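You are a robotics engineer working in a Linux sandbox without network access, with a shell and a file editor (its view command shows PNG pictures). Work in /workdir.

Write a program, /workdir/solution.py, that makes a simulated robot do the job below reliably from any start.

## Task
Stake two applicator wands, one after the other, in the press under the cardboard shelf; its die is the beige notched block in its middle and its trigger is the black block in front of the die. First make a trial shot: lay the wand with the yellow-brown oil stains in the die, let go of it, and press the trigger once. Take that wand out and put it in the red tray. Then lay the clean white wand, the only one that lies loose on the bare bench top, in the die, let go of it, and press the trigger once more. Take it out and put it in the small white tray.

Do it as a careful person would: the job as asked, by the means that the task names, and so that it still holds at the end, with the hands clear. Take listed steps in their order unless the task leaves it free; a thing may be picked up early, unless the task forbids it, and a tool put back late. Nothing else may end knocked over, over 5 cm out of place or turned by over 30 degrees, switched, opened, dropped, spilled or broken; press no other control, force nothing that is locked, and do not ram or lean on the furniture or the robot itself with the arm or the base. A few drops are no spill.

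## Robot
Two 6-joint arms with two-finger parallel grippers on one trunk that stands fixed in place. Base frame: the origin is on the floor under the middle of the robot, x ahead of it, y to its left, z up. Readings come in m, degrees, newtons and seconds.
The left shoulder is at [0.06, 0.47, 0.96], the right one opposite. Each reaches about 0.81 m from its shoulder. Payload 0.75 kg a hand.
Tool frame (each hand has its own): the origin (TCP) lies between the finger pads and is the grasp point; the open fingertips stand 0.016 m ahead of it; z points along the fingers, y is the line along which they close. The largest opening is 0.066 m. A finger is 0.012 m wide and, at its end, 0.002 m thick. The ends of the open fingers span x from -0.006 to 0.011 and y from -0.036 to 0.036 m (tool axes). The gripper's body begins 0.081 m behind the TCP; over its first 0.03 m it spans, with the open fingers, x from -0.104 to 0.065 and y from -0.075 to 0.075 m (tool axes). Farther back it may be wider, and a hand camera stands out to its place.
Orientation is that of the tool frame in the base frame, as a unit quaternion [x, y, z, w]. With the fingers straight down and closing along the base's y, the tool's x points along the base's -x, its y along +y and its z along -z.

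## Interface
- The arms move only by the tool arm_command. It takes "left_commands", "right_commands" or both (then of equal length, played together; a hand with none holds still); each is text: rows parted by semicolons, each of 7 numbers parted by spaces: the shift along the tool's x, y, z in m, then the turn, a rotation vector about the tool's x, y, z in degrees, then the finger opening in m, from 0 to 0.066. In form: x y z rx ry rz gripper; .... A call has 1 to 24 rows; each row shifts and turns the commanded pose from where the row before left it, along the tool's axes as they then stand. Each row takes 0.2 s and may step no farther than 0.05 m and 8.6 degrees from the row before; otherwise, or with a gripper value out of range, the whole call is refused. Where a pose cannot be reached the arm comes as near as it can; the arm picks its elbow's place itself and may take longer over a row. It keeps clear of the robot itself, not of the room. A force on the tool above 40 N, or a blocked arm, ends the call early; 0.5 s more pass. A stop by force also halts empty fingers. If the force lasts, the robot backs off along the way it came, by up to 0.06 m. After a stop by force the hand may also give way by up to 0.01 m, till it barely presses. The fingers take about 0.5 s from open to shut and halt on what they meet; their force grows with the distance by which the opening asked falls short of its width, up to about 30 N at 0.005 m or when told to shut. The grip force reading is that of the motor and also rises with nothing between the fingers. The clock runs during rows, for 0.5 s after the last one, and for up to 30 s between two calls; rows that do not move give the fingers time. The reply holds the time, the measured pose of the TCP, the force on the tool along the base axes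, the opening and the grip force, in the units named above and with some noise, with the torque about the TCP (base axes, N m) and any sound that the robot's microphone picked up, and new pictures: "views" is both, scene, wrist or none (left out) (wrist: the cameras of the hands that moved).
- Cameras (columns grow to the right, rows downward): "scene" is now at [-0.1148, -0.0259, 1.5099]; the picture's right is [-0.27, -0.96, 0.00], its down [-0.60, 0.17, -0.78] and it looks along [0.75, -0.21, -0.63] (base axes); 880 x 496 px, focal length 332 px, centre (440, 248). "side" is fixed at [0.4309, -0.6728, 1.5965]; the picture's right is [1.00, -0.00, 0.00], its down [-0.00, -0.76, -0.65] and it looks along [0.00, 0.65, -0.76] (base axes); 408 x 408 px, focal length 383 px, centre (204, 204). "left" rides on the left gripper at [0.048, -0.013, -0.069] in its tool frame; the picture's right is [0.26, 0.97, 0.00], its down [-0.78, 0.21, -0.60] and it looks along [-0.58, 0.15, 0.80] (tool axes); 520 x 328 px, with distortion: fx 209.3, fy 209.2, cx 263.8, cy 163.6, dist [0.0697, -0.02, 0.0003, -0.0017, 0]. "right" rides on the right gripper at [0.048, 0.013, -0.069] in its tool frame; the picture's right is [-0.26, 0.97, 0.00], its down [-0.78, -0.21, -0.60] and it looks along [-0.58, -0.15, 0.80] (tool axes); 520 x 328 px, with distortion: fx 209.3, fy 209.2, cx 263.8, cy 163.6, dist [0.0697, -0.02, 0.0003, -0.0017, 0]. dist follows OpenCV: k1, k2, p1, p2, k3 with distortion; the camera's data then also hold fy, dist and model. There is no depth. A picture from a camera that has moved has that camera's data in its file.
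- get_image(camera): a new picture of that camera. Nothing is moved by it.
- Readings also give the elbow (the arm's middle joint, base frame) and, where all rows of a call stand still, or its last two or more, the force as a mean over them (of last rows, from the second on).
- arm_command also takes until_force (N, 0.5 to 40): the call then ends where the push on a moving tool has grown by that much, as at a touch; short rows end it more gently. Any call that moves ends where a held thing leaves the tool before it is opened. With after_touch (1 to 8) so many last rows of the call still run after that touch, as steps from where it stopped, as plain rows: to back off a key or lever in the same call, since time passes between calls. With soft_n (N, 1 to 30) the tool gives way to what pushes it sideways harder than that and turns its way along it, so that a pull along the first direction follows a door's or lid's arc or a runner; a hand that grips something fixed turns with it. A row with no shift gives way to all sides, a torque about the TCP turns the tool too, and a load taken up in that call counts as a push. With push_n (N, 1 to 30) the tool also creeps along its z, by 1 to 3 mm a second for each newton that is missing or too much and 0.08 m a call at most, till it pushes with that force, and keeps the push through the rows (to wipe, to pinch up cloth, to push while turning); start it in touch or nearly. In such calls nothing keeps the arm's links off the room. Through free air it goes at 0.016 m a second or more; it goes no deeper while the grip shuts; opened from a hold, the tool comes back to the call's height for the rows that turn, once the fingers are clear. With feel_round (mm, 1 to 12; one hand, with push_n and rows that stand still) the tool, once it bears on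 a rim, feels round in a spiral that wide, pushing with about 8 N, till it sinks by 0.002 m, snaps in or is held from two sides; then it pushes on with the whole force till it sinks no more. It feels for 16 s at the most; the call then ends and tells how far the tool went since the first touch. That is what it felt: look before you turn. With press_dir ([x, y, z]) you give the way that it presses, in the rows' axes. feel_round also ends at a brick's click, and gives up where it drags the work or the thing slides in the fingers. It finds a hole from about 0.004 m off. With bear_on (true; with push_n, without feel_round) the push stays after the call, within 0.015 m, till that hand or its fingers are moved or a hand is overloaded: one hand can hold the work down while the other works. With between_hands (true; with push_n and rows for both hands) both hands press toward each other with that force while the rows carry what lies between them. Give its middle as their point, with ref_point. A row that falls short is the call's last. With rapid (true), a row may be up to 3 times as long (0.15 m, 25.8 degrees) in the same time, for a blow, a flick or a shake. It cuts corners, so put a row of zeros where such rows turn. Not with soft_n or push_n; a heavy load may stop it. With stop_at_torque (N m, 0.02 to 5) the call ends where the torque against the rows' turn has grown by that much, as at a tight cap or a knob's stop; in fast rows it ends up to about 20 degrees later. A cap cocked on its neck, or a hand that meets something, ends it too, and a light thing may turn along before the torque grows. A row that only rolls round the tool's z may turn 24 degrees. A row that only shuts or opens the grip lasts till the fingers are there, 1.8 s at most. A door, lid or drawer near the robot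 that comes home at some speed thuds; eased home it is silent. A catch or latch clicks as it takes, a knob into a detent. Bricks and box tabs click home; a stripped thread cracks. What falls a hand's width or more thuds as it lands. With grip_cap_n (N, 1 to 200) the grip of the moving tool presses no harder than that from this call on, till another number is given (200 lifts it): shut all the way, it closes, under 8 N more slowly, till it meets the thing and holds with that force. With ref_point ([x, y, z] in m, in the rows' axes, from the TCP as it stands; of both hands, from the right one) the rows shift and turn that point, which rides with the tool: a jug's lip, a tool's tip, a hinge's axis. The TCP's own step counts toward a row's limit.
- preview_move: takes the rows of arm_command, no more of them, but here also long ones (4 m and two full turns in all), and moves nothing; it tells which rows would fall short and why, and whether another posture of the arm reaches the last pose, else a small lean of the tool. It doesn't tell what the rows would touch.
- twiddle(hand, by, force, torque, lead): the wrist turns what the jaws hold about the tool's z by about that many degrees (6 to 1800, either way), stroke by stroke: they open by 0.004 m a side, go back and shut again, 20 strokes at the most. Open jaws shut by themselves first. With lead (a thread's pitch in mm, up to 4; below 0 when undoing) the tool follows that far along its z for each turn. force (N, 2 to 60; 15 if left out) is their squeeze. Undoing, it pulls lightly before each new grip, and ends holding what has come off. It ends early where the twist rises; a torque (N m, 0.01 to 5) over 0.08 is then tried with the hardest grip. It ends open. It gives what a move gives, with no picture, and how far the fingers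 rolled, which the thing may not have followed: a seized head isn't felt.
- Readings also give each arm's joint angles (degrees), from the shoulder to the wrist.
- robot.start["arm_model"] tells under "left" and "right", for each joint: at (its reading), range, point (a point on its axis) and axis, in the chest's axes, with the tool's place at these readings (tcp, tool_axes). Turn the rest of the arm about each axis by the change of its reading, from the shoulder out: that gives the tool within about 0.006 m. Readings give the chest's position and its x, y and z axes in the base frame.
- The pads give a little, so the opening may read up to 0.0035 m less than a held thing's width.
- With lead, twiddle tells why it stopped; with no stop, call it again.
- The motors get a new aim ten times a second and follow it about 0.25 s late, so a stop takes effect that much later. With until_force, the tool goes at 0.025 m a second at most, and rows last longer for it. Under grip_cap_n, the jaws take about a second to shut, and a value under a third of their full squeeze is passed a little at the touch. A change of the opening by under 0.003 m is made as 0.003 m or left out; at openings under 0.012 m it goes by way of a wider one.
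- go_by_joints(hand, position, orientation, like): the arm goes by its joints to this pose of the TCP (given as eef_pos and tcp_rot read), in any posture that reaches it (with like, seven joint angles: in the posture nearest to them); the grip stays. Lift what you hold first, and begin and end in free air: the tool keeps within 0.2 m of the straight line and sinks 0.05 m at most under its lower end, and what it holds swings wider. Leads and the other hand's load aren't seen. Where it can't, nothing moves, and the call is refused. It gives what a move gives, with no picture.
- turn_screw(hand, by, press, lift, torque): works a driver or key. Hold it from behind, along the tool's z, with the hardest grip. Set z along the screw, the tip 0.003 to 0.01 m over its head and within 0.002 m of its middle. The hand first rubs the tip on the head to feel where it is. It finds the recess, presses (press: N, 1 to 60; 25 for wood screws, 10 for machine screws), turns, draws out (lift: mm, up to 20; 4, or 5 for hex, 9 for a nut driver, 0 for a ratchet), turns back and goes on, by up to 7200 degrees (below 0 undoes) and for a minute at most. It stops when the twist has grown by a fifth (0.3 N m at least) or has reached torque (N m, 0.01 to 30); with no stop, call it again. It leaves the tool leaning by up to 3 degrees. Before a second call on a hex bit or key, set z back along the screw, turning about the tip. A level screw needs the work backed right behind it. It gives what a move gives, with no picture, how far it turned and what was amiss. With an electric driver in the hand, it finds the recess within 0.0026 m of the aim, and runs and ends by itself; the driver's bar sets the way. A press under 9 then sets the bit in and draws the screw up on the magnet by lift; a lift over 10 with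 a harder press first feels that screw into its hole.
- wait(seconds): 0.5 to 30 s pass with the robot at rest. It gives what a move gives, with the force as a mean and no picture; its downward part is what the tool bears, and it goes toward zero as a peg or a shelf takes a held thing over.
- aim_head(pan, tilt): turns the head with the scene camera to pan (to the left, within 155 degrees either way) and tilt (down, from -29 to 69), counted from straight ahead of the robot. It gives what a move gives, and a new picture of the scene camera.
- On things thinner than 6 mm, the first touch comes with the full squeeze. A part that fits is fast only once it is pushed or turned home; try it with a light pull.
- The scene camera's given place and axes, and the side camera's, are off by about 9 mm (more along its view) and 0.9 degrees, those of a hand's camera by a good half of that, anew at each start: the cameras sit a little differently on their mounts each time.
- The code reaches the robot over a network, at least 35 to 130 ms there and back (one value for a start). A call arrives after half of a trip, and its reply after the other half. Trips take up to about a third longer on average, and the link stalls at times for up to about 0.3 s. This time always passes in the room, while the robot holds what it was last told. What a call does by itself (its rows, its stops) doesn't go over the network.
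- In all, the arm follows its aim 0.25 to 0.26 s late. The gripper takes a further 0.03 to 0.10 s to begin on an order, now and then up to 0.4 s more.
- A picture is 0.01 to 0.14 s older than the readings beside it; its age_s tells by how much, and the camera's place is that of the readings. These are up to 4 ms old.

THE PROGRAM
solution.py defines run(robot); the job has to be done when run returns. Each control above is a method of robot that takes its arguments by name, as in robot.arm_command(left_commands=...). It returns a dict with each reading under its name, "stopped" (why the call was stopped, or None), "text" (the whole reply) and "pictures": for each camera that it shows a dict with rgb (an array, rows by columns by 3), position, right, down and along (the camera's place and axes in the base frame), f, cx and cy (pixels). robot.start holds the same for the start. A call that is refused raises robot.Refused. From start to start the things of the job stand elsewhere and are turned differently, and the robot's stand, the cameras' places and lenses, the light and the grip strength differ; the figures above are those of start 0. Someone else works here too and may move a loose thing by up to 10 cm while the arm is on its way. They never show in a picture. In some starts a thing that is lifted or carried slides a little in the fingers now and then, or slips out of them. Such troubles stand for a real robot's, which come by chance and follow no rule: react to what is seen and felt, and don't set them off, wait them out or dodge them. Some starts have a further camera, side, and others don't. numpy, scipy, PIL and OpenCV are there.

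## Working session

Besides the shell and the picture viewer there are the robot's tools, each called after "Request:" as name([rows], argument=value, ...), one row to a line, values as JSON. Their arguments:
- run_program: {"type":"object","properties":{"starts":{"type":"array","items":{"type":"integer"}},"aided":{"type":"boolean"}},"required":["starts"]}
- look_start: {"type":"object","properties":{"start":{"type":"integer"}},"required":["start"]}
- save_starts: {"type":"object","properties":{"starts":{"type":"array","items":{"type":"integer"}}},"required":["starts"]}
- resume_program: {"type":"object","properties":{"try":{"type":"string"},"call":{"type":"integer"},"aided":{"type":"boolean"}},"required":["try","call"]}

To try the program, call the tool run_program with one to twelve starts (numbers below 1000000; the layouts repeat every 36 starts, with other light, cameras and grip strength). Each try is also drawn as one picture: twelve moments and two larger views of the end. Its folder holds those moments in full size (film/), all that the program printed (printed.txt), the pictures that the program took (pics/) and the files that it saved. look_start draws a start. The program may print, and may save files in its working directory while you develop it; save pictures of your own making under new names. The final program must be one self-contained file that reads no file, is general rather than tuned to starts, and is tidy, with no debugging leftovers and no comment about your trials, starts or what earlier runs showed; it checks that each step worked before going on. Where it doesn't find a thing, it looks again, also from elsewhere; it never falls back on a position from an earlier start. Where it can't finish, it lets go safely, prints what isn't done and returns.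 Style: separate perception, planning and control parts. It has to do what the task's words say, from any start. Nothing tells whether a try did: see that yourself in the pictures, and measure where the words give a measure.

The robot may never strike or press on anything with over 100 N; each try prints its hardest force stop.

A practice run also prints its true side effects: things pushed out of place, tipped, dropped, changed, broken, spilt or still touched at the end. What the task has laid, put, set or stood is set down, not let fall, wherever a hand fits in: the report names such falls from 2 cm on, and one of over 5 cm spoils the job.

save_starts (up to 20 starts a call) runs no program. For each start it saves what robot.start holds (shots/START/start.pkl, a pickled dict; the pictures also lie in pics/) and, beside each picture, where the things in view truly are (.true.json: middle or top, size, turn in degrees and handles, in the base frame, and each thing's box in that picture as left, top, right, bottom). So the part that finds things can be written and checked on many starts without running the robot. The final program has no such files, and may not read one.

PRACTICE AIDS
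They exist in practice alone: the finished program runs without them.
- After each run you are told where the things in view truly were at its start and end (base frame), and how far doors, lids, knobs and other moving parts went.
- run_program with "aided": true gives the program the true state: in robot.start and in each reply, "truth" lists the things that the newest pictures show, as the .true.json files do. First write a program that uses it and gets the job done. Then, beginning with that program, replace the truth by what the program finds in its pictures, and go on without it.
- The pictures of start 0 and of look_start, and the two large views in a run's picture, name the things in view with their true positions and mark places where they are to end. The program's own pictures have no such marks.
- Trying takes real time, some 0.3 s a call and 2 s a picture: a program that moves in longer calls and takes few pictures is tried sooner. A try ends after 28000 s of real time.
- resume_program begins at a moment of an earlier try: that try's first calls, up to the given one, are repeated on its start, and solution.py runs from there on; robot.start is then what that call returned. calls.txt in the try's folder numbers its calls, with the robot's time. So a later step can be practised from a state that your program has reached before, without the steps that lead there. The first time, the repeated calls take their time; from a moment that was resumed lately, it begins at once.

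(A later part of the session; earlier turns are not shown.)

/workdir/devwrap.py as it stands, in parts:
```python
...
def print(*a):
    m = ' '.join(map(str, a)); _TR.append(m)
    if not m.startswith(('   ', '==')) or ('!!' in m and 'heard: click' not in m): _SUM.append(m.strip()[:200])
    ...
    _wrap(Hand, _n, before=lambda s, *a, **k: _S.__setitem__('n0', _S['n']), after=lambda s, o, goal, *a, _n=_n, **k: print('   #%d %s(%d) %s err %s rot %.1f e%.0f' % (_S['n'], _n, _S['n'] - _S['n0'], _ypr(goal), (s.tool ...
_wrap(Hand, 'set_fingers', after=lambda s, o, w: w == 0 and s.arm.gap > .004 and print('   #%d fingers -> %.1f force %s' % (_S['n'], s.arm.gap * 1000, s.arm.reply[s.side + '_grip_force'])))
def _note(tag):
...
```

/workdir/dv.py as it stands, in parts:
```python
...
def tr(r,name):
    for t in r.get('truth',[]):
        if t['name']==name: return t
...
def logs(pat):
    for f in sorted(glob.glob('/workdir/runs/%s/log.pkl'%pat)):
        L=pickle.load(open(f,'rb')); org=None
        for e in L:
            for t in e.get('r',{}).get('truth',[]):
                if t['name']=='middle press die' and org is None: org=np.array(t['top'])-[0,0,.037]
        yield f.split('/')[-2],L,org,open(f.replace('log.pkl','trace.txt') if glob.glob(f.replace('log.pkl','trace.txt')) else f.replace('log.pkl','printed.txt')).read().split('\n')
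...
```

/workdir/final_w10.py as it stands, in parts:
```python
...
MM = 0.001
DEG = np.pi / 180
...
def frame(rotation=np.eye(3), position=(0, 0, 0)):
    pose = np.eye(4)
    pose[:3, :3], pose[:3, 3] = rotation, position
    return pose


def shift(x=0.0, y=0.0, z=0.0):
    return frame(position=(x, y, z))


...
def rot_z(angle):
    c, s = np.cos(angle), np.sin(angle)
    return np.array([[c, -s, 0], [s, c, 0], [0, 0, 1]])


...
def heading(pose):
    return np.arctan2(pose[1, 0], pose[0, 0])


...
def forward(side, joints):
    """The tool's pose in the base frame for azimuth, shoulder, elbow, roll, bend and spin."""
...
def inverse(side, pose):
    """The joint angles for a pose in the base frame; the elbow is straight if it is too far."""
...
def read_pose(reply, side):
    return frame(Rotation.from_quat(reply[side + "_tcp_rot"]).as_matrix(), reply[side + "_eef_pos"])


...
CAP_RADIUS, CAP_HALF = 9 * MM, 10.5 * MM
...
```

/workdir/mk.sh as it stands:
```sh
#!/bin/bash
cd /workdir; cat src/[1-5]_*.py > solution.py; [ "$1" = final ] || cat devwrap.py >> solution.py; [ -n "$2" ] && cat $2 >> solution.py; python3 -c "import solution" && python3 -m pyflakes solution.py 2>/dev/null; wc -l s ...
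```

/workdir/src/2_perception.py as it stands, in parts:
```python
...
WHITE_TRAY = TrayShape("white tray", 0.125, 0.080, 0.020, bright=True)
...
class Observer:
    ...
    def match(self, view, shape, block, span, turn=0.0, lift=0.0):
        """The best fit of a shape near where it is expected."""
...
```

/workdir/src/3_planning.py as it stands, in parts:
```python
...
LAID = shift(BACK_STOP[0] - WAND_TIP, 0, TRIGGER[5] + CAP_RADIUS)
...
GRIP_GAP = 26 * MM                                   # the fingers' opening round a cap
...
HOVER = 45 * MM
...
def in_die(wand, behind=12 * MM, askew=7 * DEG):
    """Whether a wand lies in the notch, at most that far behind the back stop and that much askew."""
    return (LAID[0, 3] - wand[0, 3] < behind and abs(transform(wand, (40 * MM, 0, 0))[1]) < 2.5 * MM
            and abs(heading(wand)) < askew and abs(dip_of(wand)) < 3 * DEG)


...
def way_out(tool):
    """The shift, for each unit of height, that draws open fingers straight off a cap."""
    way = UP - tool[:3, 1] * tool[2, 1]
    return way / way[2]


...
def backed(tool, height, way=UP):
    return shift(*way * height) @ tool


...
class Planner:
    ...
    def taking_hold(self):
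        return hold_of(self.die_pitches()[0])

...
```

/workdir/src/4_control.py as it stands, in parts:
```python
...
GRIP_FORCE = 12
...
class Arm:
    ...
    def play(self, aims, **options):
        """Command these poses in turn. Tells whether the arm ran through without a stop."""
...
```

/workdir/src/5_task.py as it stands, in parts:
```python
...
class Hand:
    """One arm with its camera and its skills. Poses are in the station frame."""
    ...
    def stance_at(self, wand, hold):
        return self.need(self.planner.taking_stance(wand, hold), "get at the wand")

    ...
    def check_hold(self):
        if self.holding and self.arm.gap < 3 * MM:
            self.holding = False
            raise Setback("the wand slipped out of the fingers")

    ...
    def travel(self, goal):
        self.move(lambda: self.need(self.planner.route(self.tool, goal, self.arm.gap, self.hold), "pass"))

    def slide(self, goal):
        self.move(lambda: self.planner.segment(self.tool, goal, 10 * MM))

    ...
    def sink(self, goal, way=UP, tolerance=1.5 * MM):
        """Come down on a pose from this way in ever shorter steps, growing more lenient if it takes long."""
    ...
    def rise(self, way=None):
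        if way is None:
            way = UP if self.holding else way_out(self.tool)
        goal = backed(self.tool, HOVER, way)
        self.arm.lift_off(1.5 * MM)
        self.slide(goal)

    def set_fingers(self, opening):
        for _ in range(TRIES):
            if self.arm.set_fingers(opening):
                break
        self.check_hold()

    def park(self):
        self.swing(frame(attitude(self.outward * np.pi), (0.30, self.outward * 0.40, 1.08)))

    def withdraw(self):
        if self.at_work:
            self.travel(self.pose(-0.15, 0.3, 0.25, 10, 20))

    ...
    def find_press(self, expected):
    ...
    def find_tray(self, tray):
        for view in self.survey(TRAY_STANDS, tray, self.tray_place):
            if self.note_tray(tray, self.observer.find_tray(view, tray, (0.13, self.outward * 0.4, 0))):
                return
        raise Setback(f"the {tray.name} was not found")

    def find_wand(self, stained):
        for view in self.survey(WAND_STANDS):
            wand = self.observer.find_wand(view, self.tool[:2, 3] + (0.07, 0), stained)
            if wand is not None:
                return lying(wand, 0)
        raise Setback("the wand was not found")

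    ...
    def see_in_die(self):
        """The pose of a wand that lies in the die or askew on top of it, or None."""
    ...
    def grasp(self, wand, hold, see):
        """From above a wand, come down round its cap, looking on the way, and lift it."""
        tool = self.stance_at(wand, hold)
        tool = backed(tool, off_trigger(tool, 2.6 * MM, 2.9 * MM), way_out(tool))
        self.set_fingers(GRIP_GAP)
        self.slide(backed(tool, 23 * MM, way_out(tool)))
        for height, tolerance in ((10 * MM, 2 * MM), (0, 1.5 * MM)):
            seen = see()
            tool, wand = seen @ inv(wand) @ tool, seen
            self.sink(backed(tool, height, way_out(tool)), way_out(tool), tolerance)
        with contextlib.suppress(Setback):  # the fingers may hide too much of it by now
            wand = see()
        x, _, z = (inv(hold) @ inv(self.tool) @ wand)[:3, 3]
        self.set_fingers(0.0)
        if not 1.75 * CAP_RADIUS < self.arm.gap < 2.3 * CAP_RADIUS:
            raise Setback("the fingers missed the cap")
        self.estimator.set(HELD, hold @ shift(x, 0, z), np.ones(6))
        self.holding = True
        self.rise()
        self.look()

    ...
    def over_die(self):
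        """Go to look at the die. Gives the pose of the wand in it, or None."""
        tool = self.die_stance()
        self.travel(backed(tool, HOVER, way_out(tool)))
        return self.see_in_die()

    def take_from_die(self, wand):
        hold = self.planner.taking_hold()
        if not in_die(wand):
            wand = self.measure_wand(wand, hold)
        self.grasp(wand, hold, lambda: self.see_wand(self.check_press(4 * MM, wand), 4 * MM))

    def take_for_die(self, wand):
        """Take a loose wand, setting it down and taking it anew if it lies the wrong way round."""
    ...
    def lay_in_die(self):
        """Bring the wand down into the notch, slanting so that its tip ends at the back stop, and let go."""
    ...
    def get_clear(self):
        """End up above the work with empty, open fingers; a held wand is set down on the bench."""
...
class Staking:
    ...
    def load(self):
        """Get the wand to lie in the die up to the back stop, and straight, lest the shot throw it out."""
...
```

```bash
cd /workdir; grep -n "^TRIGGER" -A2 src/*.py; cat > t92.py <<'E'
from dv import *
import re
for pat in sys.argv[1:]:
  for name,L,org,T in logs(pat):
    E={e['n']:e for e in L if 'r' in e}; sec=None; print(name)
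    for i,l in enumerate(T):
        if l.startswith('=='): sec=l
        m=re.match(r'\s+#(\d+) fingers -> ([\d.]+)',l)
        if m and 'take_from_die' in sec:
            n=int(m.group(1))-1; s=sec.split()[1]
            Q=lambda k:inverse(s,read_pose(E[k]['r'],s))
            q=Q(n-1); J=np.array([(forward(s,q+d)[2,3]-forward(s,q)[2,3])/1e-5 for d in np.eye(6)*1e-5])*1000
            tg=lambda k:(tr(E[k]['r'],'middle press trigger') or {'now':np.nan})['now']*1000
            np.set_printoptions(precision=1,sign=' ',floatmode='fixed')
            print(s[0],n,'dz by joint',(J*(Q(n)-Q(n-1)))[1:5],'next',(J*(Q(n+1)-Q(n)))[1:5],'t %.1f'%(E[n]['r']['time']-E[n-1]['r']['time']),'trig %.1f %.1f'%(abs(tg(n)),abs(tg(n+1))))
E
python t92.py "05[01]*"
```

```text
src/1_geometry.py:119:TRIGGER = MM * np.array([-23.1, 1.5, -35.9, 12.0, 10.4, 37.0])
src/1_geometry.py-120-BACK_STOP = MM * np.array([51.3, 57.1, -37.6, 5.7, 11.2, 66.0])
src/1_geometry.py-121-BRACKETS = MM * np.array([[4.5, 51.5, 62.4, 85.7, 12.1, 78.3], [4.5, 51.5, -115.9, -91.8, 12.1, 78.3]])
050_start60025
r 148 dz by joint [-0.9  0.1  0.1 -0.2] next [-0.2  0.1 -0.0  0.0] t 1.9 trig 0.4 0.4
r 225 dz by joint [-0.9 -0.1  0.1  0.0] next [-0.1 -0.1  0.0  0.0] t 1.9 trig 0.0 0.0
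l 348 dz by joint [-4.3  7.0  0.3 -1.2] next [ 0.5 -1.2  0.1  0.4] t 1.9 trig 0.0 0.0
l 388 dz by joint [ 0.4  0.0  0.1  0.4] next [-0.1 -0.3 -0.0  0.2] t 1.9 trig 0.0 0.2
l 425 dz by joint [-0.4  1.1 -0.2 -0.2] next [ 0.1 -0.4  0.0  0.1] t 2.2 trig 0.0 0.0
l 459 dz by joint [-2.0  3.7 -0.9 -0.8] next [-0.0 -0.0  0.2  0.2] t 2.6 trig 0.3 0.0
l 496 dz by joint [-1.3  1.2  0.3  0.1] next [ 0.7 -1.6  0.0  0.6] t 2.1 trig 0.0 0.0
l 531 dz by joint [-4.1  5.6 -0.2 -0.8] next [-1.1  1.7 -0.4 -0.4] t 2.1 trig 0.0 0.0
l 570 dz by joint [-2.7  4.4 -0.7 -0.7] next [ 0.3 -0.8  0.2  0.3] t 1.9 trig 0.0 0.0
l 608 dz by joint [-0.2 -0.3  0.0  0.3] next [-0.5  0.8 -0.2 -0.2] t 1.8 trig 0.0 0.0
l 646 dz by joint [-2.6  4.3  0.2 -1.3] next [ 0.3 -0.7  0.2  0.2] t 2.2 trig 0.0 0.0
l 687 dz by joint [-2.7  3.9  0.6 -0.6] next [-0.0 -0.1 -0.2  0.0] t 2.1 trig 0.0 0.0
050_start60043
r 144 dz by joint [-1.7 -0.1 -0.0  0.1] next [-0.5  0.6  0.2 -0.1] t 2.0 trig 0.0 0.0
r 221 dz by joint [-0.2 -1.2  0.0  0.2] next [-0.5  0.4  0.0 -0.1] t 2.7 trig 0.0 0.2
l 351 dz by joint [-0.9  1.1 -0.4  0.2] next [-0.4  0.1 -0.2 -0.2] t 2.4 trig 0.0 0.0
l 389 dz by joint [-1.7  2.2 -0.0  0.0] next [-0.0  0.9 -0.2 -0.9] t 2.1 trig 0.0 0.0
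l 429 dz by joint [-1.6  2.0 -0.2 -0.3] next [-0.8  0.6  0.2  0.2] t 2.3 trig 0.0 0.0
l 468 dz by joint [-1.1  1.4  0.0 -0.3] next [-0.7  0.5 -0.1  0.3] t 2.3 trig 0.0 0.0
l 504 dz by joint [-0.6 -0.5  0.2  0.9] next [-0.7  2.8 -0.1 -1.5] t 2.4 trig 0.5 0.0
l 547 dz by joint [ 0.7 -1.7 -0.1  0.5] next [-0.6  1.0 -0.0 -0.2] t 2.1 trig 0.0 0.0
l 587 dz by joint [-1.0  1.9 -0.0 -0.8] next [-2.0  3.5  0.1 -1.5] t 2.2 trig 0.1 0.1
l 622 dz by joint [-0.6  0.2  0.3 -0.4] next [-1.1  0.7  0.1  0.1] t 3.3 trig 0.0 0.0
l 662 dz by joint [-4.4  5.6  0.1 -1.0] next [-0.2  0.3 -0.0 -1.0] t 1.9 trig 0.0 0.9
l 698 dz by joint [-3.1  3.5  0.3 -0.8] next [-0.1  0.2 -0.2 -0.3] t 2.3 trig 0.0 0.0
051_start60016
r 127 dz by joint [-0.6  1.0 -0.2 -0.2] next [-0.3  0.3 -0.0 -0.0] t 1.8 trig 0.0 0.0
l 283 dz by joint [-0.8 -1.1  0.4  0.2] next [ 0.1 -0.2  0.0  0.0] t 2.2 trig 0.0 0.1
051_start60020
r 135 dz by joint [-1.3  0.7  0.1  0.1] next [-0.1  0.2 -0.0 -0.0] t 2.2 trig 0.0 0.0
l 316 dz by joint [-4.5  3.2 -0.2 -0.1] next [ 0.0  2.4 -0.1 -1.0] t 1.9 trig 1.3 0.0
051_start60025
r 138 dz by joint [-0.3  0.2  0.0 -0.0] next [-0.2  0.1  0.0 -0.0] t 2.2 trig 0.0 0.0
l 296 dz by joint [-4.5  6.0  1.3 -1.6] next [ 1.0 -1.5 -0.2  0.5] t 2.1 trig 0.0 0.0
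051_start60043
r 122 dz by joint [-0.9  0.1  0.1 -0.0] next [ 0.4 -0.7  0.1  0.1] t 2.1 trig 0.0 0.2
l 285 dz by joint [-3.0  3.9  0.0 -0.9] next [ 0.1 -0.6  0.3  0.5] t 2.1 trig 0.0 0.0
```

```bash
cd /workdir; ls -t exp*.py | head -12; for f in $(ls -t exp*.py | head -9); do echo "--- $f"; cat $f | head -30; done | cut -c1-190 | head -190; sed -n 108,154p src/1_geometry.py
```

```text
exp38.py
exp33.py
exp37.py
exp36.py
exp35.py
exp34.py
exp32.py
exp31.py
exp30.py
exp21.py
exp20.py
exp4.py
--- exp38.py

# ---- experiment: brisk shots (right), then takes from the die (left) ----
def _run(robot):
    right,left=Hand(robot,'right'),Hand(robot,'left'); left.park(); right.park(); msg=[]
    for hand,stained,tray,N in ((right,True,RED_TRAY,2),(left,False,WHITE_TRAY,11)):
      _S['cur']=hand.side; hand.find_press(shift(0.51,0,0.75)); hand.find_tray(tray); wand=None; res=[]; fails=0
      while len(res)<N and fails<3:
        try:
            if wand is None: hand.take_for_die(hand.find_wand(stained))
            else: hand.take_from_die(wand)
            hand.lay_in_die(); wand=hand.see_in_die()
            res.append('lost' if wand is None else '%.1f/%.1f%s'%(heading(wand)/DEG,wand[1,3]/MM,'' if in_die(wand,2.3*MM) else '!'))
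            if hand is right:
                for k in range(3): hand.arm.clicks=0; hand.press_trigger(); hand.get_clear()
                wand=hand.over_die(); res[-1]+='>%.1f'%(heading(wand)/DEG)
        except Setback as s:
            fails+=1; print('   setback',s); res.append('S'); N+=1
            try: hand.get_clear(); wand=hand.over_die()
            except Setback: break
      msg.append('%s: %s clicks %d'%(hand.side,' '.join(res),hand.arm.clicks))
      if hand is right: hand.take_from_die(wand); hand.lay_in_tray(tray)
      hand.withdraw()
    _SUM.clear(); _SUM.extend(msg)
--- exp33.py

# ---- experiment: skew after a guided release ----
_S['g']=0
def _run(robot):
    right,left=Hand(robot,'right'),Hand(robot,'left'); left.park(); right.park()
    out=open('shots.txt','w'); msg=[]
    for hand,stained,tray,N in ((right,True,RED_TRAY,7),(left,False,WHITE_TRAY,12)):
      _S['cur']=hand.side; hand.find_press(shift(0.51,0,0.75)); hand.find_tray(tray); wand=None; res=[]; fails=0
      while len(res)<N and fails<6:
        try:
            if wand is None: hand.take_for_die(hand.find_wand(stained))
            else: hand.take_from_die(wand)
            hand.lay_in_die(); wand=hand.see_in_die()
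            res.append('lost' if wand is None else '%.1f/%.1f%s'%(heading(wand)/DEG,wand[1,3]/MM,'' if in_die(wand,2.3*MM) else '!'))
        except Setback as s:
            fails+=1; print('   setback',s); res.append('S'); N+=1
            try: hand.get_clear(); wand=hand.over_die()
            except Setback: break
      msg.append('%s r%.0f g%.1f: %s clicks %d'%(hand.side,np.arcsin(hand.tool[2,1])/DEG,_S['g']/MM,' '.join(res),hand.arm.clicks))
      if hand is right: hand.take_from_die(wand); hand.lay_in_tray(tray)
      hand.withdraw()
    _SUM.clear(); _SUM.extend(msg)
--- exp37.py

# ---- experiment: which kind of finger order shakes the arm ----
def _run(robot):
    right,left=Hand(robot,'right'),Hand(robot,'left'); left.park(); right.park(); hand=right; arm=hand.arm; R=[]
    _S['cur']=hand.side; hand.find_press(shift(0.51,0,0.75)); rng=np.random.default_rng(1)
    hold=hand.planner.taking_hold(); base=off_trigger(hand.stance_at(LAID,hold),3*MM); hand.travel(backed(base,HOVER,way_out(base)))
    J=lambda:np.r_[np.array(arm.reply['right_joint angles'])[[1,3,5]],arm.reply['right_eef_pos'][2]*1000,arm.reply['time']]
    for k in range(100):
      try:
        v=k%5; tool=shift(rng.uniform(-1,1)*MM,rng.uniform(-1,1)*MM,4*MM)@base
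        arm.opening=20*MM if v==3 else GRIP_GAP; arm.play([arm.command]*4,grip_cap_n=200 if v in(0,4) else 12); hand.slide(backed(tool,23*MM,way_out(tool)))
        for height,tol in((10*MM,2*MM),(0,1.5*MM)): hand.sink(backed(tool,height,way_out(tool)),way_out(tool),tol)
        arm.play([arm.command]); a=J(); arm.opening=16*MM
        if v==0: arm.play([arm.command]*4)
        if v in(1,3): arm.play([arm.command]*4,grip_cap_n=12)
        if v==2: arm.play([arm.command]*4)
        if v==4: arm.play([arm.command]*1)
        b=J(); start=inverse('right',arm.command); start[2]-=0.6*DEG; arm.play([forward('right',start)]*2)
        R.append(np.r_[v,a,b,J()]); hand.rise()
      except Setback as s: hand.rise()
    np.save('R.npy',np.array(R)); _SUM.clear()
--- exp36.py

# ---- experiment: what the elbow does as the shoulder takes up its slack ----
def _run(robot):
    right,left=Hand(robot,'right'),Hand(robot,'left'); left.park(); right.park(); hand=left; arm=hand.arm; R=[]
    _S['cur']=hand.side; hand.find_press(shift(0.51,0,0.75)); rng=np.random.default_rng(1)
    hold=hand.planner.taking_hold(); base=off_trigger(hand.stance_at(LAID,hold),3*MM); hand.travel(backed(base,HOVER,way_out(base)))
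    J=lambda:np.r_[np.array(arm.reply['left_joint angles'])[[1,3,5]],arm.reply['left_eef_pos'][2]*1000,arm.reply['left_contact_force'][1]]
    for k in range(96):
      try:
        v=k%4; tool=shift(rng.uniform(-1,1)*MM,rng.uniform(-3,0)*MM,4*MM)@base
        hand.set_fingers(GRIP_GAP); hand.slide(backed(tool,23*MM,way_out(tool)))
        for height,tol in((10*MM,2*MM),(0,1.5*MM)): hand.sink(backed(tool,height,way_out(tool)),way_out(tool),tol)
        arm.play([arm.command]); a=J()
        if k//4%2: hand.set_fingers(17*MM)
        else: arm.play([arm.command]*8)
        b=J(); joints,start=arm.joints,inverse('left',arm.command); command=start.copy(); command[1]=min(command[1],(joints+slack(joints)[1])[1])
        if v==0: arm.play([forward('left',command)]*3)
        if v==1: arm.play([forward('left',start+(command-start)*s) for s in np.linspace(0,1,11)[1:]])
        if v==2: command[2]-=0.6*DEG; arm.play([forward('left',command)]*3)
        if v==3: start[2]-=0.6*DEG; arm.play([forward('left',start)]*3)
        R.append(np.r_[v,k//4%2,a,b,J()]); hand.rise()
      except Setback as s: hand.rise()
    np.save('R.npy',np.array(R)); _SUM.clear()
--- exp35.py

# ---- experiment: does a light grip let the cap slide rather than fire the trigger? ----
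def _run(robot):
    right,left=Hand(robot,'right'),Hand(robot,'left'); left.park(); right.park(); hand=right; arm=hand.arm; msg=[]
    _S['cur']=hand.side; hand.find_press(shift(0.51,0,0.75)); hand.find_tray(RED_TRAY)
    hand.take_for_die(hand.find_wand(True)); hand.lay_in_die(); wand=hand.see_in_die()
    def trig():
        arm.play([arm.command],views='wrist'); return _S['truth']['middle press trigger']['now']*1000
    for cap in (1,2,3,12,1,2):
        hold=hand.planner.taking_hold(); see=lambda: hand.see_wand(hand.check_press(4*MM,wand),4*MM)
        tool=off_trigger(hand.stance_at(wand,hold),3*MM); hand.set_fingers(GRIP_GAP); hand.slide(backed(tool,23*MM,way_out(tool)))
        for height,tol in((10*MM,2*MM),(0,1.5*MM)):
            seen=see(); tool,wand=seen@inv(wand)@tool,seen; hand.sink(backed(tool,height,way_out(tool)),way_out(tool),tol)
        t0=arm.reply['time']; arm.opening=0.0; arm.play([arm.command]*4,grip_cap_n=cap)
        m='cap%d t%.1f gap%.1f f%.1f'%(cap,arm.reply['time']-t0,arm.gap*1000,arm.reply['right_grip_force'])
        t=trig(); z0=hand.tool[2,3]; m+=' gap%.1f tr%.1f:'%(arm.gap*1000,t)
        for k in range(8):
            arm.play([shift(z=-0.8*MM)@arm.command]*2); t=trig(); m+=' %.1f/%.1f'%((z0-hand.tool[2,3])/MM,t)
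            if z0-hand.tool[2,3]>2.2*MM: break
        msg.append(m); arm.lift_off(2*MM); msg.append('up %.1f wz %.1f'%((hand.tool[2,3]-z0)/MM,(trig(),_S['truth']['oil-stained wand']['centre'][2]*1000)[1]))
        hand.set_fingers(GUIDING_GAP); hand.set_fingers(GRIP_GAP); hand.rise(); hand.set_fingers(WIDE_OPEN)
        wand=hand.over_die()
        if wand is None or not in_die(wand): break
    _SUM.clear(); _SUM.extend(msg)
--- exp34.py

# ---- experiment: lays from the bench, left hand only ----
def _run(robot):
    right,left=Hand(robot,'right'),Hand(robot,'left'); left.park(); right.park(); hand=left
    _S['cur']=hand.side; hand.find_press(shift(0.51,0,0.75)); hand.find_tray(WHITE_TRAY); wand=None; res=[]; fails=0; N=8
    while len(res)<N and fails<4:
        try:
            if wand is not None:
                hand.take_from_die(wand); hand.get_clear()
            hand.take_for_die(hand.find_wand(False))
            hand.lay_in_die(); wand=hand.see_in_die()
            res.append('lost' if wand is None else '%.1f/%.1f/%.1f%s'%(heading(wand)/DEG,wand[1,3]/MM,wand[0,3]/MM,'' if in_die(wand,2.3*MM) else '!'))
        except Setback as s:
            fails+=1; print('   setback',s); res.append('S'); N+=1
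            try: hand.get_clear(); wand=hand.over_die()
            except Setback: break
    hand.withdraw()
    _SUM.clear(); _SUM.append('%s clicks %d'%(' '.join(res),hand.arm.clicks))
--- exp32.py

# ---- experiment: skew after a guided release ----
_rel=Hand.release
def _release(self, way=None):
    self.holding=False
    self.set_fingers(20.0*MM)
    _S['g']=self.arm.gap
    _rel(self,way)
Hand.release=_release
def _run(robot):
    right,left=Hand(robot,'right'),Hand(robot,'left'); left.park(); right.park()
    out=open('shots.txt','w'); msg=[]
    for hand,stained,tray,N in ((right,True,RED_TRAY,5),(left,False,WHITE_TRAY,10)):
      _S['cur']=hand.side; hand.find_press(shift(0.51,0,0.75)); hand.find_tray(tray); wand=None; res=[]; fails=0
      while len(res)<N and fails<6:
        try:
            if wand is None: hand.take_for_die(hand.find_wand(stained))
            else: hand.take_from_die(wand)
            hand.lay_in_die(); wand=hand.see_in_die()
            res.append('lost' if wand is None else '%.1f/%.1f%s'%(heading(wand)/DEG,wand[1,3]/MM,'' if in_die(wand,2.3*MM) else '!'))
        except Setback as s:
            fails+=1; print('   setback',s); res.append('S'); N+=1
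            try: hand.get_clear(); wand=hand.over_die()
            except Setback: break
      msg.append('%s r%.0f g%.1f: %s clicks %d'%(hand.side,np.arcsin(hand.tool[2,1])/DEG,_S['g']/MM,' '.join(res),hand.arm.clicks))
      if hand is right: hand.take_from_die(wand); hand.lay_in_tray(tray)
      hand.withdraw()
    _SUM.clear(); _SUM.extend(msg)
--- exp31.py

# ---- experiment: many shots with the wand laid askew ----
_OFF=[np.eye(4)]
def _laying_stance(self, hold):
    tool = self.stance(resting(_OFF[0] @ LAID, LAYING_DIP, TRIGGER[5] + LAYING_GAP), hold, -8 * MM)
    return None if tool is None else off_trigger(tool, 6.5 * MM)
Planner.laying_stance=_laying_stance
def _run(robot):
    import builtins
    rng=np.random.default_rng(int(abs(robot.start['left_contact_force'][0])*1000+abs(robot.start['right_eef_pos'][0])*1e5))
    right,left=Hand(robot,'right'),Hand(robot,'left'); left.park(); right.park(); _S['cur']='right'
    right.find_press(shift(0.51,0,0.75)); right.find_tray(RED_TRAY)
    out=open('shots.txt','w'); wand=None; res=[]
    def tr():
        a=_S['truth']['oil-stained wand']; return '%s %s'%(((np.array(a['centre'])-_S['org'])*1000).round().astype(int),a.get('yaw'))
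    fails=0
    while len(res)<22 and fails<4:
        try:
            if wand is None: right.take_for_die(right.find_wand(True))
            else: right.take_from_die(wand)
            h=rng.choice([-1,1])*rng.uniform(2,6.5)*DEG
            _OFF[0]=shift(26*MM+rng.uniform(-1.5,0.3)*MM,rng.uniform(-.6,.6)*MM)@frame(rot_z(h))@shift(-26*MM)
            right.lay_in_die(); wand=right.see_in_die(); right.arm.clicks=0
def read_pose(reply, side):
    return frame(Rotation.from_quat(reply[side + "_tcp_rot"]).as_matrix(), reply[side + "_eef_pos"])


# The shapes of the things. Boxes are given as x from, x to, y from, y to, z from, z to.
DIE = MM * np.array([
    [16.8, 34.9, 4.0, 24.5, 10.4, 51.0],
    [16.8, 34.9, -12.7, -4.0, 10.4, 51.0],
    [16.8, 34.9, -29.0, -17.2, 10.4, 51.0],
    [16.8, 34.9, -54.5, -34.6, 10.4, 51.0],
    [16.8, 34.9, -54.5, 24.5, 10.4, 44.1]])
TRIGGER = MM * np.array([-23.1, 1.5, -35.9, 12.0, 10.4, 37.0])
BACK_STOP = MM * np.array([51.3, 57.1, -37.6, 5.7, 11.2, 66.0])
BRACKETS = MM * np.array([[4.5, 51.5, 62.4, 85.7, 12.1, 78.3], [4.5, 51.5, -115.9, -91.8, 12.1, 78.3]])
BASE_PLATE = MM * np.array([-37, 130, -172, 143, 0, 10.7])
WORKPLACE = np.vstack([DIE, TRIGGER, BACK_STOP, BRACKETS, BASE_PLATE, MM * np.array([
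    [-65, 900, -1200, 1200, -60, 0],                                  # bench top
    [-27, 60, 62, 211, 0, 26], [-27, 60, -237, -92, 0, 26],           # feet and bolts
    [4, 72, 87, 211, 0, 70], [4, 72, -237, -115, 0, 70],              # cylinders
    [35, 75, 90, 141, 0, 125], [35, 75, -169, -120, 0, 125],          # air fittings
    [-20, 52, 203, 213, 0, 65], [-20, 52, -239, -229, 0, 65],         # guards
    [-20, 4, 120, 211, 0, 43], [-20, 4, -237, -150, 0, 43],
    [70, 432, -270, 340, 121, 150], [105, 432, -265, 315, 146, 260],  # loose shelf and its load
    [72, 432, -237, 204, 0, 125], [72, 432, 204, 296, 0, 65],         # under the shelf
    [225, 300, -355, -265, 0, 70],                                    # air valve
    [-18, 18, 402, 438, 0, 27], [60, 210, 450, 550, 0, 42],           # odds and ends
    [-30, 125, 550, 700, 0, 190]])])                                  # fan

CAP_RADIUS, CAP_HALF = 9 * MM, 10.5 * MM
STEM_PROFILE = MM * np.array([[10.5, 2.5], [43.5, 2.35], [51.5, 2.25], [59.5, 1.85], [64.8, 1.1]])  # x, radius
WAND_TIP = 65.5 * MM
WAND_LEAN = 6.3 * DEG  # a loose wand lies either level or leaning this much on its tip
TRAY_FLOOR = 3 * MM

FINGER_END = 15.7 * MM                  # tool z of the fingers' ends
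FINGER_SPAN = (-1.2 * MM, 8.5 * MM)     # tool x of the ends' lower and upper corner
FINGER_FLARE = (-0.36, 0.2)             # how those two edges run out in x, per length
FINGER_GAPE, FINGER_SWELL = 0.1, 0.44   # how the inner and the outer face run out in y
FINGER_THICKNESS = 2 * MM


def floor_under(points):
    """The height of the bench or of what stands on it under each point; -1 beyond the bench."""
    boxes = WORKPLACE[WORKPLACE[:, 4] < 0.1]
    places = points[..., None, :2]
    over = ((places > boxes[:, 0:4:2]) & (places < boxes[:, 1:4:2])).all(-1)
    return np.where(over, boxes[:, 5], -1).max(-1)
```

```bash
cd /workdir; cat > exp39.py <<'E'

# ---- experiment: which kind of finger order shakes the arm (2) ----
def _run(robot):
    right,left=Hand(robot,'right'),Hand(robot,'left'); left.park(); right.park(); hand=left; arm=hand.arm; R=[]
    _S['cur']=hand.side; hand.find_press(shift(0.51,0,0.75)); rng=np.random.default_rng(1)
    hold=hand.planner.taking_hold(); base=hand.stance_at(LAID,hold); hand.travel(backed(base,HOVER,way_out(base)))
    J=lambda:np.r_[np.array(arm.reply['left_joint angles'])[[1,3,5]],arm.reply['left_eef_pos'][2]*1000,arm.reply['time'],arm.gap*1000]
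    for k in range(100):
      try:
        v=k%5; tool=shift(rng.uniform(-1,1)*MM,rng.uniform(-1,1)*MM,8*MM)@base
        arm.opening=GRIP_GAP; arm.play([arm.command]*2,grip_cap_n=200 if v==3 else 12); hand.slide(backed(tool,23*MM,way_out(tool)))
        for height,tol in((10*MM,2*MM),(0,1.5*MM)): hand.sink(backed(tool,height,way_out(tool)),way_out(tool),tol)
        arm.play([arm.command]); a=J(); arm.opening=0.0
        if v==0: arm.play([arm.command])
        if v==1: arm.play([arm.command@shift(y=0.2*MM)])
        if v==2: arm.play([arm.command@frame(rot_z(0.6*DEG))])
        if v==3: arm.opening=15*MM; arm.play([arm.command])
        if v==4: arm.play([arm.command@shift(y=1.2*MM)])
        b=J(); 
        if k//5%2: arm.reply=robot.wait(seconds=1.0)
        else: arm.play([arm.command]*3)
        R.append(np.r_[v,k//5%2,a,b,J()]); hand.rise()
      except Setback as s: hand.rise()
    np.save('R.npy',np.array(R)); _SUM.clear()
E
./mk.sh dev exp39.py
```

```text
1716 solution.py
```

Request:
run_program(starts=[60020], aided=true)

```text
start 60020: the program ran to its end; ended at 1761 s after 1415 calls; force stops 0; side effects: none; picture: runs/052_start60020/film.png
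truly, at the start (base frame, m): oil-stained wand middle [0.515, -0.347, 0.759], turned 0.0 degrees; middle press die top [0.535, -0.043, 0.787], turned -90.0 degrees; middle press trigger middle [0.524, -0.055, 0.785], slid to -0.0 (shut 0.0, open 0.003); reject tray middle [0.714, -0.452, 0.767], turned 142.0 degrees; applicator wand middle [0.544, 0.266, 0.759], turned -71.0 degrees; weighing tray middle [0.65, 0.335, 0.76], turned 0.0 degrees; flocked tip middle [0.511, 0.255, 0.759], turned -71.0 degrees; staking pin middle [0.561, -0.122, 0.796], slid to -0.0 (shut 0.0, open 0.006); masking tape roll middle [0.654, 0.208, 0.803], turned -20.0 degrees; square bottle cap middle [0.535, 0.377, 0.763], turned -42.0 degrees; wide tape roll middle [0.653, 0.206, 0.772], turned -70.0 degrees; wand stem middle [0.746, 0.119, 0.905], turned 128.0 degrees; wand stem middle [0.758, 0.07, 0.905], turned 118.0 degrees; wand stem middle [0.744, 0.095, 0.905], turned -72.0 degrees; wand stem middle [0.746, 0.002, 0.905], turned 146.0 degrees
truly, at the end (base frame, m): oil-stained wand middle [0.515, -0.347, 0.759], turned 0.0 degrees; middle press die top [0.535, -0.043, 0.787], turned -90.0 degrees; middle press trigger middle [0.524, -0.055, 0.785], slid to -0.0 (shut 0.0, open 0.003); reject tray middle [0.714, -0.452, 0.767], turned 142.0 degrees; applicator wand middle [0.544, 0.266, 0.759], turned -71.0 degrees; weighing tray middle [0.65, 0.335, 0.76], turned 0.0 degrees; staking pin middle [0.561, 0.011, 0.796], slid to -0.0 (shut 0.0, open 0.006); staking pin middle [0.561, -0.122, 0.796], slid to -0.0 (shut 0.0, open 0.006); wand stem middle [0.746, 0.002, 0.905], turned 146.0 degrees; wand stem middle [0.758, 0.07, 0.905], turned 118.0 degrees; wand stem middle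 [0.771, 0.001, 0.905], turned 178.0 degrees; wand stem middle [0.746, 0.119, 0.905], turned 128.0 degrees; cardboard sheet middle [0.787, -0.008, 0.878], turned -90.0 degrees; cardboard sheet middle [0.787, -0.01, 0.885], turned -90.0 degrees; plastic bag middle [0.781, 0.011, 0.912]; cardboard sheet middle [0.787, -0.012, 0.892], turned -90.0 degrees
truly, parts that move: middle press trigger slides from 0 (shut) to 3 (open) mm: -0 at the start, -0 to -0 on the way, -0 at the end; staking pin slides from 0 (shut) to 6 (open) mm: -0 at the start, -0 to -0 on the way, -0 at the end; fan head turns from 0 (shut) to 45 (open) degrees: -0 at the start, -0 to -0 on the way, -0 at the end; fan rotor turns from 0 (shut) to 360 (open) degrees: 0 at the start, 0 to 0 on the way, 0 at the end
calls 1415 cpu 17
```

```bash
cd /workdir; python3 - <<'E'
import numpy as np,glob
np.set_printoptions(precision=2,suppress=True,linewidth=200)
R=np.load(sorted(glob.glob('runs/052*/R.npy'))[0]); a,b,c=R[:,2:8],R[:,8:14],R[:,14:20]
for v in range(5):
    m=R[:,0]==v; d=(b-a)[m]; print(v,m.sum(),'call1 mean',d.mean(0)[:5],'std',d.std(0)[:5],'gap',b[m,5].mean().round(1),b[m,5].min(),b[m,5].max())
    for w in (0,1):
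        e=(c-b)[m&(R[:,1]==w)]; print('     next',['rows','wait'][w],e.mean(0)[:5],e.std(0)[:5],'gap',c[m&(R[:,1]==w),5].mean().round(1))
E
```

```text
0 20 call1 mean [ 0.15 -0.11 -0.09 -0.69  2.06] std [0.13 0.3  0.3  0.91 0.12] gap 0.0 0.0 0.8
     next rows [ 0.03  0.04 -0.09 -0.26  1.14] [0.05 0.07 0.17 0.21 0.05] gap 0.1
     next wait [ 0.    0.04 -0.03 -0.41  1.55] [0.   0.08 0.06 0.39 0.05] gap 0.0
1 20 call1 mean [ 0.16 -0.2   0.04 -0.45  2.02] std [0.12 0.25 0.42 0.63 0.1 ] gap 0.0 0.0 0.0
     next rows [ 0.01 -0.01  0.   -0.15  1.16] [0.03 0.05 0.   0.19 0.05] gap 0.0
     next wait [ 0.02 -0.01 -0.01 -0.25  1.58] [0.04 0.08 0.05 0.34 0.06] gap 0.0
2 20 call1 mean [ 0.1  -0.18  0.03 -0.11  1.24] std [0.13 0.26 0.37 0.51 0.27] gap 7.7 0.0 17.2
     next rows [ 0.04  0.05 -0.06 -0.51  1.17] [0.07 0.22 0.23 0.88 0.05] gap 0.0
     next wait [ 0.02 -0.   -0.02 -0.12  1.55] [0.04 0.23 0.22 1.35 0.05] gap 0.0
3 20 call1 mean [ 0.05 -0.07 -0.03 -0.22  0.93] std [0.09 0.22 0.3  0.67 0.13] gap 14.8 14.8 14.8
     next rows [ 0.03 -0.05  0.    0.    1.16] [0.05 0.05 0.04 0.15 0.05] gap 14.8
     next wait [ 0.03  0.04 -0.02 -0.35  1.57] [0.05 0.05 0.04 0.22 0.05] gap 14.8
4 20 call1 mean [ 0.22 -0.5   0.19  0.07  1.17] std [0.18 0.33 0.32 0.95 0.25] gap 8.9 0.0 17.2
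     next rows [ 0.04 -0.03 -0.03 -0.33  1.15] [0.07 0.19 0.31 0.68 0.05] gap 0.0
     next wait [ 0.08  0.   -0.04 -0.38  1.55] [0.12 0.23 0.25 0.95 0.05] gap 0.0
```

```bash
cd /workdir; cp -r src src_bak_w13a; grep -n "GRIP_FORCE\|GUIDING_GAP\|GRIP_GAP =" src/*.py; sed -n 1,30p src/3_planning.py
```

```text
src/3_planning.py:17:GRIP_GAP = 26 * MM                                   # the fingers' opening round a cap
src/3_planning.py:18:GUIDING_GAP = 20 * MM                                # at which they keep a cap from rolling off
src/4_control.py:8:GRIP_FORCE = 12
src/4_control.py:99:        return self.play([self.command], grip_cap_n=GRIP_FORCE) and self.play([self.command] * 2)
src/5_task.py:266:        self.set_fingers(GUIDING_GAP)


# ======================================================================================
# Planning: grips, stances and routes that the arm reaches with room to spare
# ======================================================================================
HAND_BODY = MM * np.array([[-20, 24, -75, 75, -103, -79], [24, 42, -46, 46, -102, -79],
                           [42, 66, -26, 26, -101, -77], [-125, -20, -27, 27, -140, -96],
                           [-40, 30, -33, 33, -230, -103]])
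JOINT_RANGE = DEG * np.array([[-170, -85, 17, -170, 12, -171], [170, 80, 150, 170, 122, 171]])
EASY_ELBOW = 36 * DEG       # a straighter arm moves jerkily and misreads forces
FIELD_OF_VIEW = (1.1, 0.72)  # of a hand camera: half the width and height, for each unit of distance

# In the die the stem lies in the notch, the tip at the back stop and the cap on the trigger.
LAID = shift(BACK_STOP[0] - WAND_TIP, 0, TRIGGER[5] + CAP_RADIUS)
BUTTON = np.array([-11 * MM, -24 * MM, TRIGGER[5]])  # where the trigger is free beside the cap
GRIP_DEPTH = 4.5 * MM                                # of the fingertips below the cap's axis
GRIP_GAP = 26 * MM                                   # the fingers' opening round a cap
GUIDING_GAP = 20 * MM                                # at which they keep a cap from rolling off
SET_GAP = 2.5 * MM                                   # under a wand when it is let go
# A light touch fires the trigger, so the wand is let go with its stem in the notch and its cap raised.
LAYING_GAP, LAYING_DIP = 6 * MM, 5 * DEG
HOVER = 45 * MM
UP = np.array([0.0, 0.0, 1.0])


def skin(box, spacing=15 * MM):
    """Points on the faces of a box."""
    ranges = box.reshape(3, 2)
    points = np.array(list(itertools.product(*(np.linspace(a, b, 2 + int((b - a) / spacing))
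                                               for a, b in ranges))))
```

```bash
cd /workdir; python3 - <<'E'
def sub(p,old,new):
    s=open(p).read(); assert s.count(old)==1,(p,old,s.count(old)); open(p,'w').write(s.replace(old,new))
sub('src/3_planning.py',"""GUIDING_GAP = 20 * MM                                # at which they keep a cap from rolling off
""","""GUIDING_GAP = 20 * MM                                # at which they keep a cap from rolling off
HOLDING_GAP = 15 * MM                                # asked of them to hold a cap; they reach it only if empty
""")
sub('src/4_control.py',"GRIP_FORCE = 12\n","")
sub('src/4_control.py',"return self.play([self.command], grip_cap_n=GRIP_FORCE) and self.play([self.command] * 2)","return self.play([self.command]) and self.play([self.command] * 2)")
sub('src/5_task.py',"if self.holding and self.arm.gap < 3 * MM:","if self.holding and self.arm.gap < HOLDING_GAP + 0.7 * MM:")
sub('src/5_task.py',"""        self.set_fingers(0.0)
        if not 1.75 * CAP_RADIUS < self.arm.gap < 2.3 * CAP_RADIUS:""","""        self.set_fingers(HOLDING_GAP)
        if not HOLDING_GAP + 0.7 * MM < self.arm.gap < 2.3 * CAP_RADIUS:""")
sub('devwrap.py',"w == 0 and s.arm.gap > .004","w in (0, HOLDING_GAP) and s.arm.gap > .004")
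E
cat > exp40.py <<'E'

# ---- experiment: takes from the die (left) with a quick grip ----
def _run(robot):
    right,left=Hand(robot,'right'),Hand(robot,'left'); left.park(); right.park(); msg=[]
    for hand,stained,tray,N in ((left,False,WHITE_TRAY,12),):
      _S['cur']=hand.side; hand.find_press(shift(0.51,0,0.75)); hand.find_tray(tray); wand=None; res=[]; fails=0
      while len(res)<N and fails<3:
        try:
            if wand is None: hand.take_for_die(hand.find_wand(stained))
            else: hand.take_from_die(wand)
            hand.lay_in_die(); wand=hand.see_in_die()
            res.append('lost' if wand is None else '%.1f/%.1f%s'%(heading(wand)/DEG,wand[1,3]/MM,'' if in_die(wand,2.3*MM) else '!'))
        except Setback as s:
            fails+=1; print('   setback',s); res.append('S'); N+=1
            try: hand.get_clear(); wand=hand.over_die()
            except Setback: break
      msg.append('%s: %s clicks %d'%(hand.side,' '.join(res),hand.arm.clicks))
      hand.withdraw()
    _SUM.clear(); _SUM.extend(msg)
E
./mk.sh dev exp40.py
```

```text
1711 solution.py
```

Request:
run_program(starts=[60020,60025], aided=true)

```text
start 60020: the program ran to its end; ended at 747 s after 607 calls; force stops 0; side effects: none; picture: runs/053_start60020/film.png
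truly, at the start (base frame, m): oil-stained wand middle [0.515, -0.347, 0.759], turned 0.0 degrees; middle press die top [0.535, -0.043, 0.787], turned -90.0 degrees; middle press trigger middle [0.524, -0.055, 0.785], slid to -0.0 (shut 0.0, open 0.003); reject tray middle [0.714, -0.452, 0.767], turned 142.0 degrees; applicator wand middle [0.544, 0.266, 0.759], turned -71.0 degrees; weighing tray middle [0.65, 0.335, 0.76], turned 0.0 degrees; flocked tip middle [0.511, 0.255, 0.759], turned -71.0 degrees; staking pin middle [0.561, -0.122, 0.796], slid to -0.0 (shut 0.0, open 0.006); masking tape roll middle [0.654, 0.208, 0.803], turned -20.0 degrees; square bottle cap middle [0.535, 0.377, 0.763], turned -42.0 degrees; wide tape roll middle [0.653, 0.206, 0.772], turned -70.0 degrees; wand stem middle [0.746, 0.119, 0.905], turned 128.0 degrees; wand stem middle [0.758, 0.07, 0.905], turned 118.0 degrees; wand stem middle [0.744, 0.095, 0.905], turned -72.0 degrees; wand stem middle [0.746, 0.002, 0.905], turned 146.0 degrees
truly, at the end (base frame, m): oil-stained wand middle [0.515, -0.347, 0.759], turned 0.0 degrees; middle press die top [0.535, -0.043, 0.787], turned -90.0 degrees; middle press trigger middle [0.524, -0.055, 0.785], slid to -0.0 (shut 0.0, open 0.003); reject tray middle [0.714, -0.452, 0.767], turned 142.0 degrees; applicator wand middle [0.537, -0.042, 0.796], turned 90.0 degrees; weighing tray middle [0.65, 0.335, 0.76], turned 0.0 degrees; square bottle cap middle [0.535, 0.377, 0.763], turned -42.0 degrees; masking tape roll middle [0.654, 0.208, 0.803], turned -20.0 degrees; wide tape roll middle [0.653, 0.206, 0.772], turned -70.0 degrees; staking pin middle [0.561, 0.011, 0.796], slid to -0.0 (shut 0.0, open 0.006); wand stem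 middle [0.746, 0.119, 0.905], turned 128.0 degrees; flocked tip middle [0.515, -0.382, 0.759], turned 0.0 degrees; fan head middle [0.592, 0.572, 0.878], turned to -0.0 degrees (shut 0.0, open 45.0); fan rotor middle [0.592, 0.578, 0.88], turned to 0.0 degrees (shut 0.0, open 360.0); flocked tip middle [0.571, -0.043, 0.796], turned 90.0 degrees; wand stem middle [0.744, 0.095, 0.905], turned -72.0 degrees
truly, parts that move: middle press trigger slides from 0 (shut) to 3 (open) mm: -0 at the start, -0 to 1 on the way, -0 at the end; staking pin slides from 0 (shut) to 6 (open) mm: -0 at the start, -0 to -0 on the way, -0 at the end; fan head turns from 0 (shut) to 45 (open) degrees: -0 at the start, -0 to -0 on the way, -0 at the end; fan rotor turns from 0 (shut) to 360 (open) degrees: 0 at the start, 0 to 0 on the way, 0 at the end; fan switch slides from 0 (shut) to 12 (open) mm: 0 at the start, 0 to 0 on the way, 0 at the end
left: 0.2/-1.0 0.4/-0.3 -0.4/-1.4 1.4/-1.7 0.2/-1.9 3.4/-3.1 2.4/-2.7 0.7/-1.6 0.1/0.0 0.9/-1.7 -0.6/0.6 -0.8/0.4 clicks 0 | calls 607 cpu 90

start 60025: the program ran to its end; ended at 672 s after 495 calls; force stops 0; side effects: none; picture: runs/053_start60025/film.png
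truly, at the start (base frame, m): oil-stained wand middle [0.515, -0.397, 0.759], turned 0.0 degrees; middle press die top [0.535, -0.093, 0.787], turned -90.0 degrees; middle press trigger middle [0.524, -0.105, 0.785], slid to -0.0 (shut 0.0, open 0.003); reject tray middle [0.627, -0.394, 0.767], turned -1.0 degrees; applicator wand middle [0.545, 0.216, 0.759], turned -71.0 degrees; weighing tray middle [0.65, 0.285, 0.76], turned 0.0 degrees; staking pin middle [0.561, -0.172, 0.796], slid to -0.0 (shut 0.0, open 0.006); flocked tip middle [0.511, 0.205, 0.759], turned -71.0 degrees; masking tape roll middle [0.654, 0.158, 0.803], turned -20.0 degrees; square bottle cap middle [0.535, 0.327, 0.763], turned -42.0 degrees; wide tape roll middle [0.653, 0.156, 0.772], turned -70.0 degrees; wand stem middle [0.746, 0.069, 0.905], turned 128.0 degrees; wand stem middle [0.746, -0.048, 0.905], turned 146.0 degrees; wand stem middle [0.758, 0.019, 0.905], turned 118.0 degrees; wand stem middle [0.744, 0.045, 0.905], turned -72.0 degrees; wand stem middle [0.771, -0.049, 0.905], turned 178.0 degrees
truly, at the end (base frame, m): oil-stained wand middle [0.515, -0.397, 0.759], turned 0.0 degrees; middle press die top [0.535, -0.093, 0.787], turned -90.0 degrees; middle press trigger middle [0.524, -0.105, 0.785], slid to -0.0 (shut 0.0, open 0.003); reject tray middle [0.627, -0.394, 0.767], turned -1.0 degrees; applicator wand middle [0.537, -0.093, 0.796], turned 90.0 degrees; weighing tray middle [0.65, 0.285, 0.76], turned 0.0 degrees; square bottle cap middle [0.535, 0.327, 0.763], turned -42.0 degrees; masking tape roll middle [0.654, 0.158, 0.803], turned -20.0 degrees; wide tape roll middle [0.653, 0.156, 0.772], turned -70.0 degrees; staking pin middle [0.561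, -0.039, 0.796], slid to -0.0 (shut 0.0, open 0.006); wand stem middle [0.746, 0.069, 0.905], turned 128.0 degrees; fan head middle [0.592, 0.522, 0.878], turned to -0.0 degrees (shut 0.0, open 45.0); fan rotor middle [0.592, 0.528, 0.88], turned to 0.0 degrees (shut 0.0, open 360.0); flocked tip middle [0.571, -0.093, 0.796], turned 89.0 degrees; tissue pack middle [0.667, 0.402, 0.767], turned -8.0 degrees; wand stem middle [0.744, 0.045, 0.905], turned -72.0 degrees
truly, parts that move: middle press trigger slides from 0 (shut) to 3 (open) mm: -0 at the start, -0 to 0.2 on the way, -0 at the end; staking pin slides from 0 (shut) to 6 (open) mm: -0 at the start, -0 to -0 on the way, -0 at the end; fan head turns from 0 (shut) to 45 (open) degrees: -0 at the start, -0 to -0 on the way, -0 at the end; fan rotor turns from 0 (shut) to 360 (open) degrees: 0 at the start, 0 to 0 on the way, 0 at the end; fan switch slides from 0 (shut) to 12 (open) mm: 0 at the start, 0 to 0 on the way, 0 at the end
left: 2.1/-2.5 0.4/-0.8 -1.0/0.3 0.4/-0.7 -0.0/-1.5! 0.5/-0.8 -0.1/-1.6 -0.5/-0.5 1.2/-2.1 0.1/-1.3 -0.1/-0.4 -0.8/-0.3 clicks 0 | calls 495 cpu 74
```

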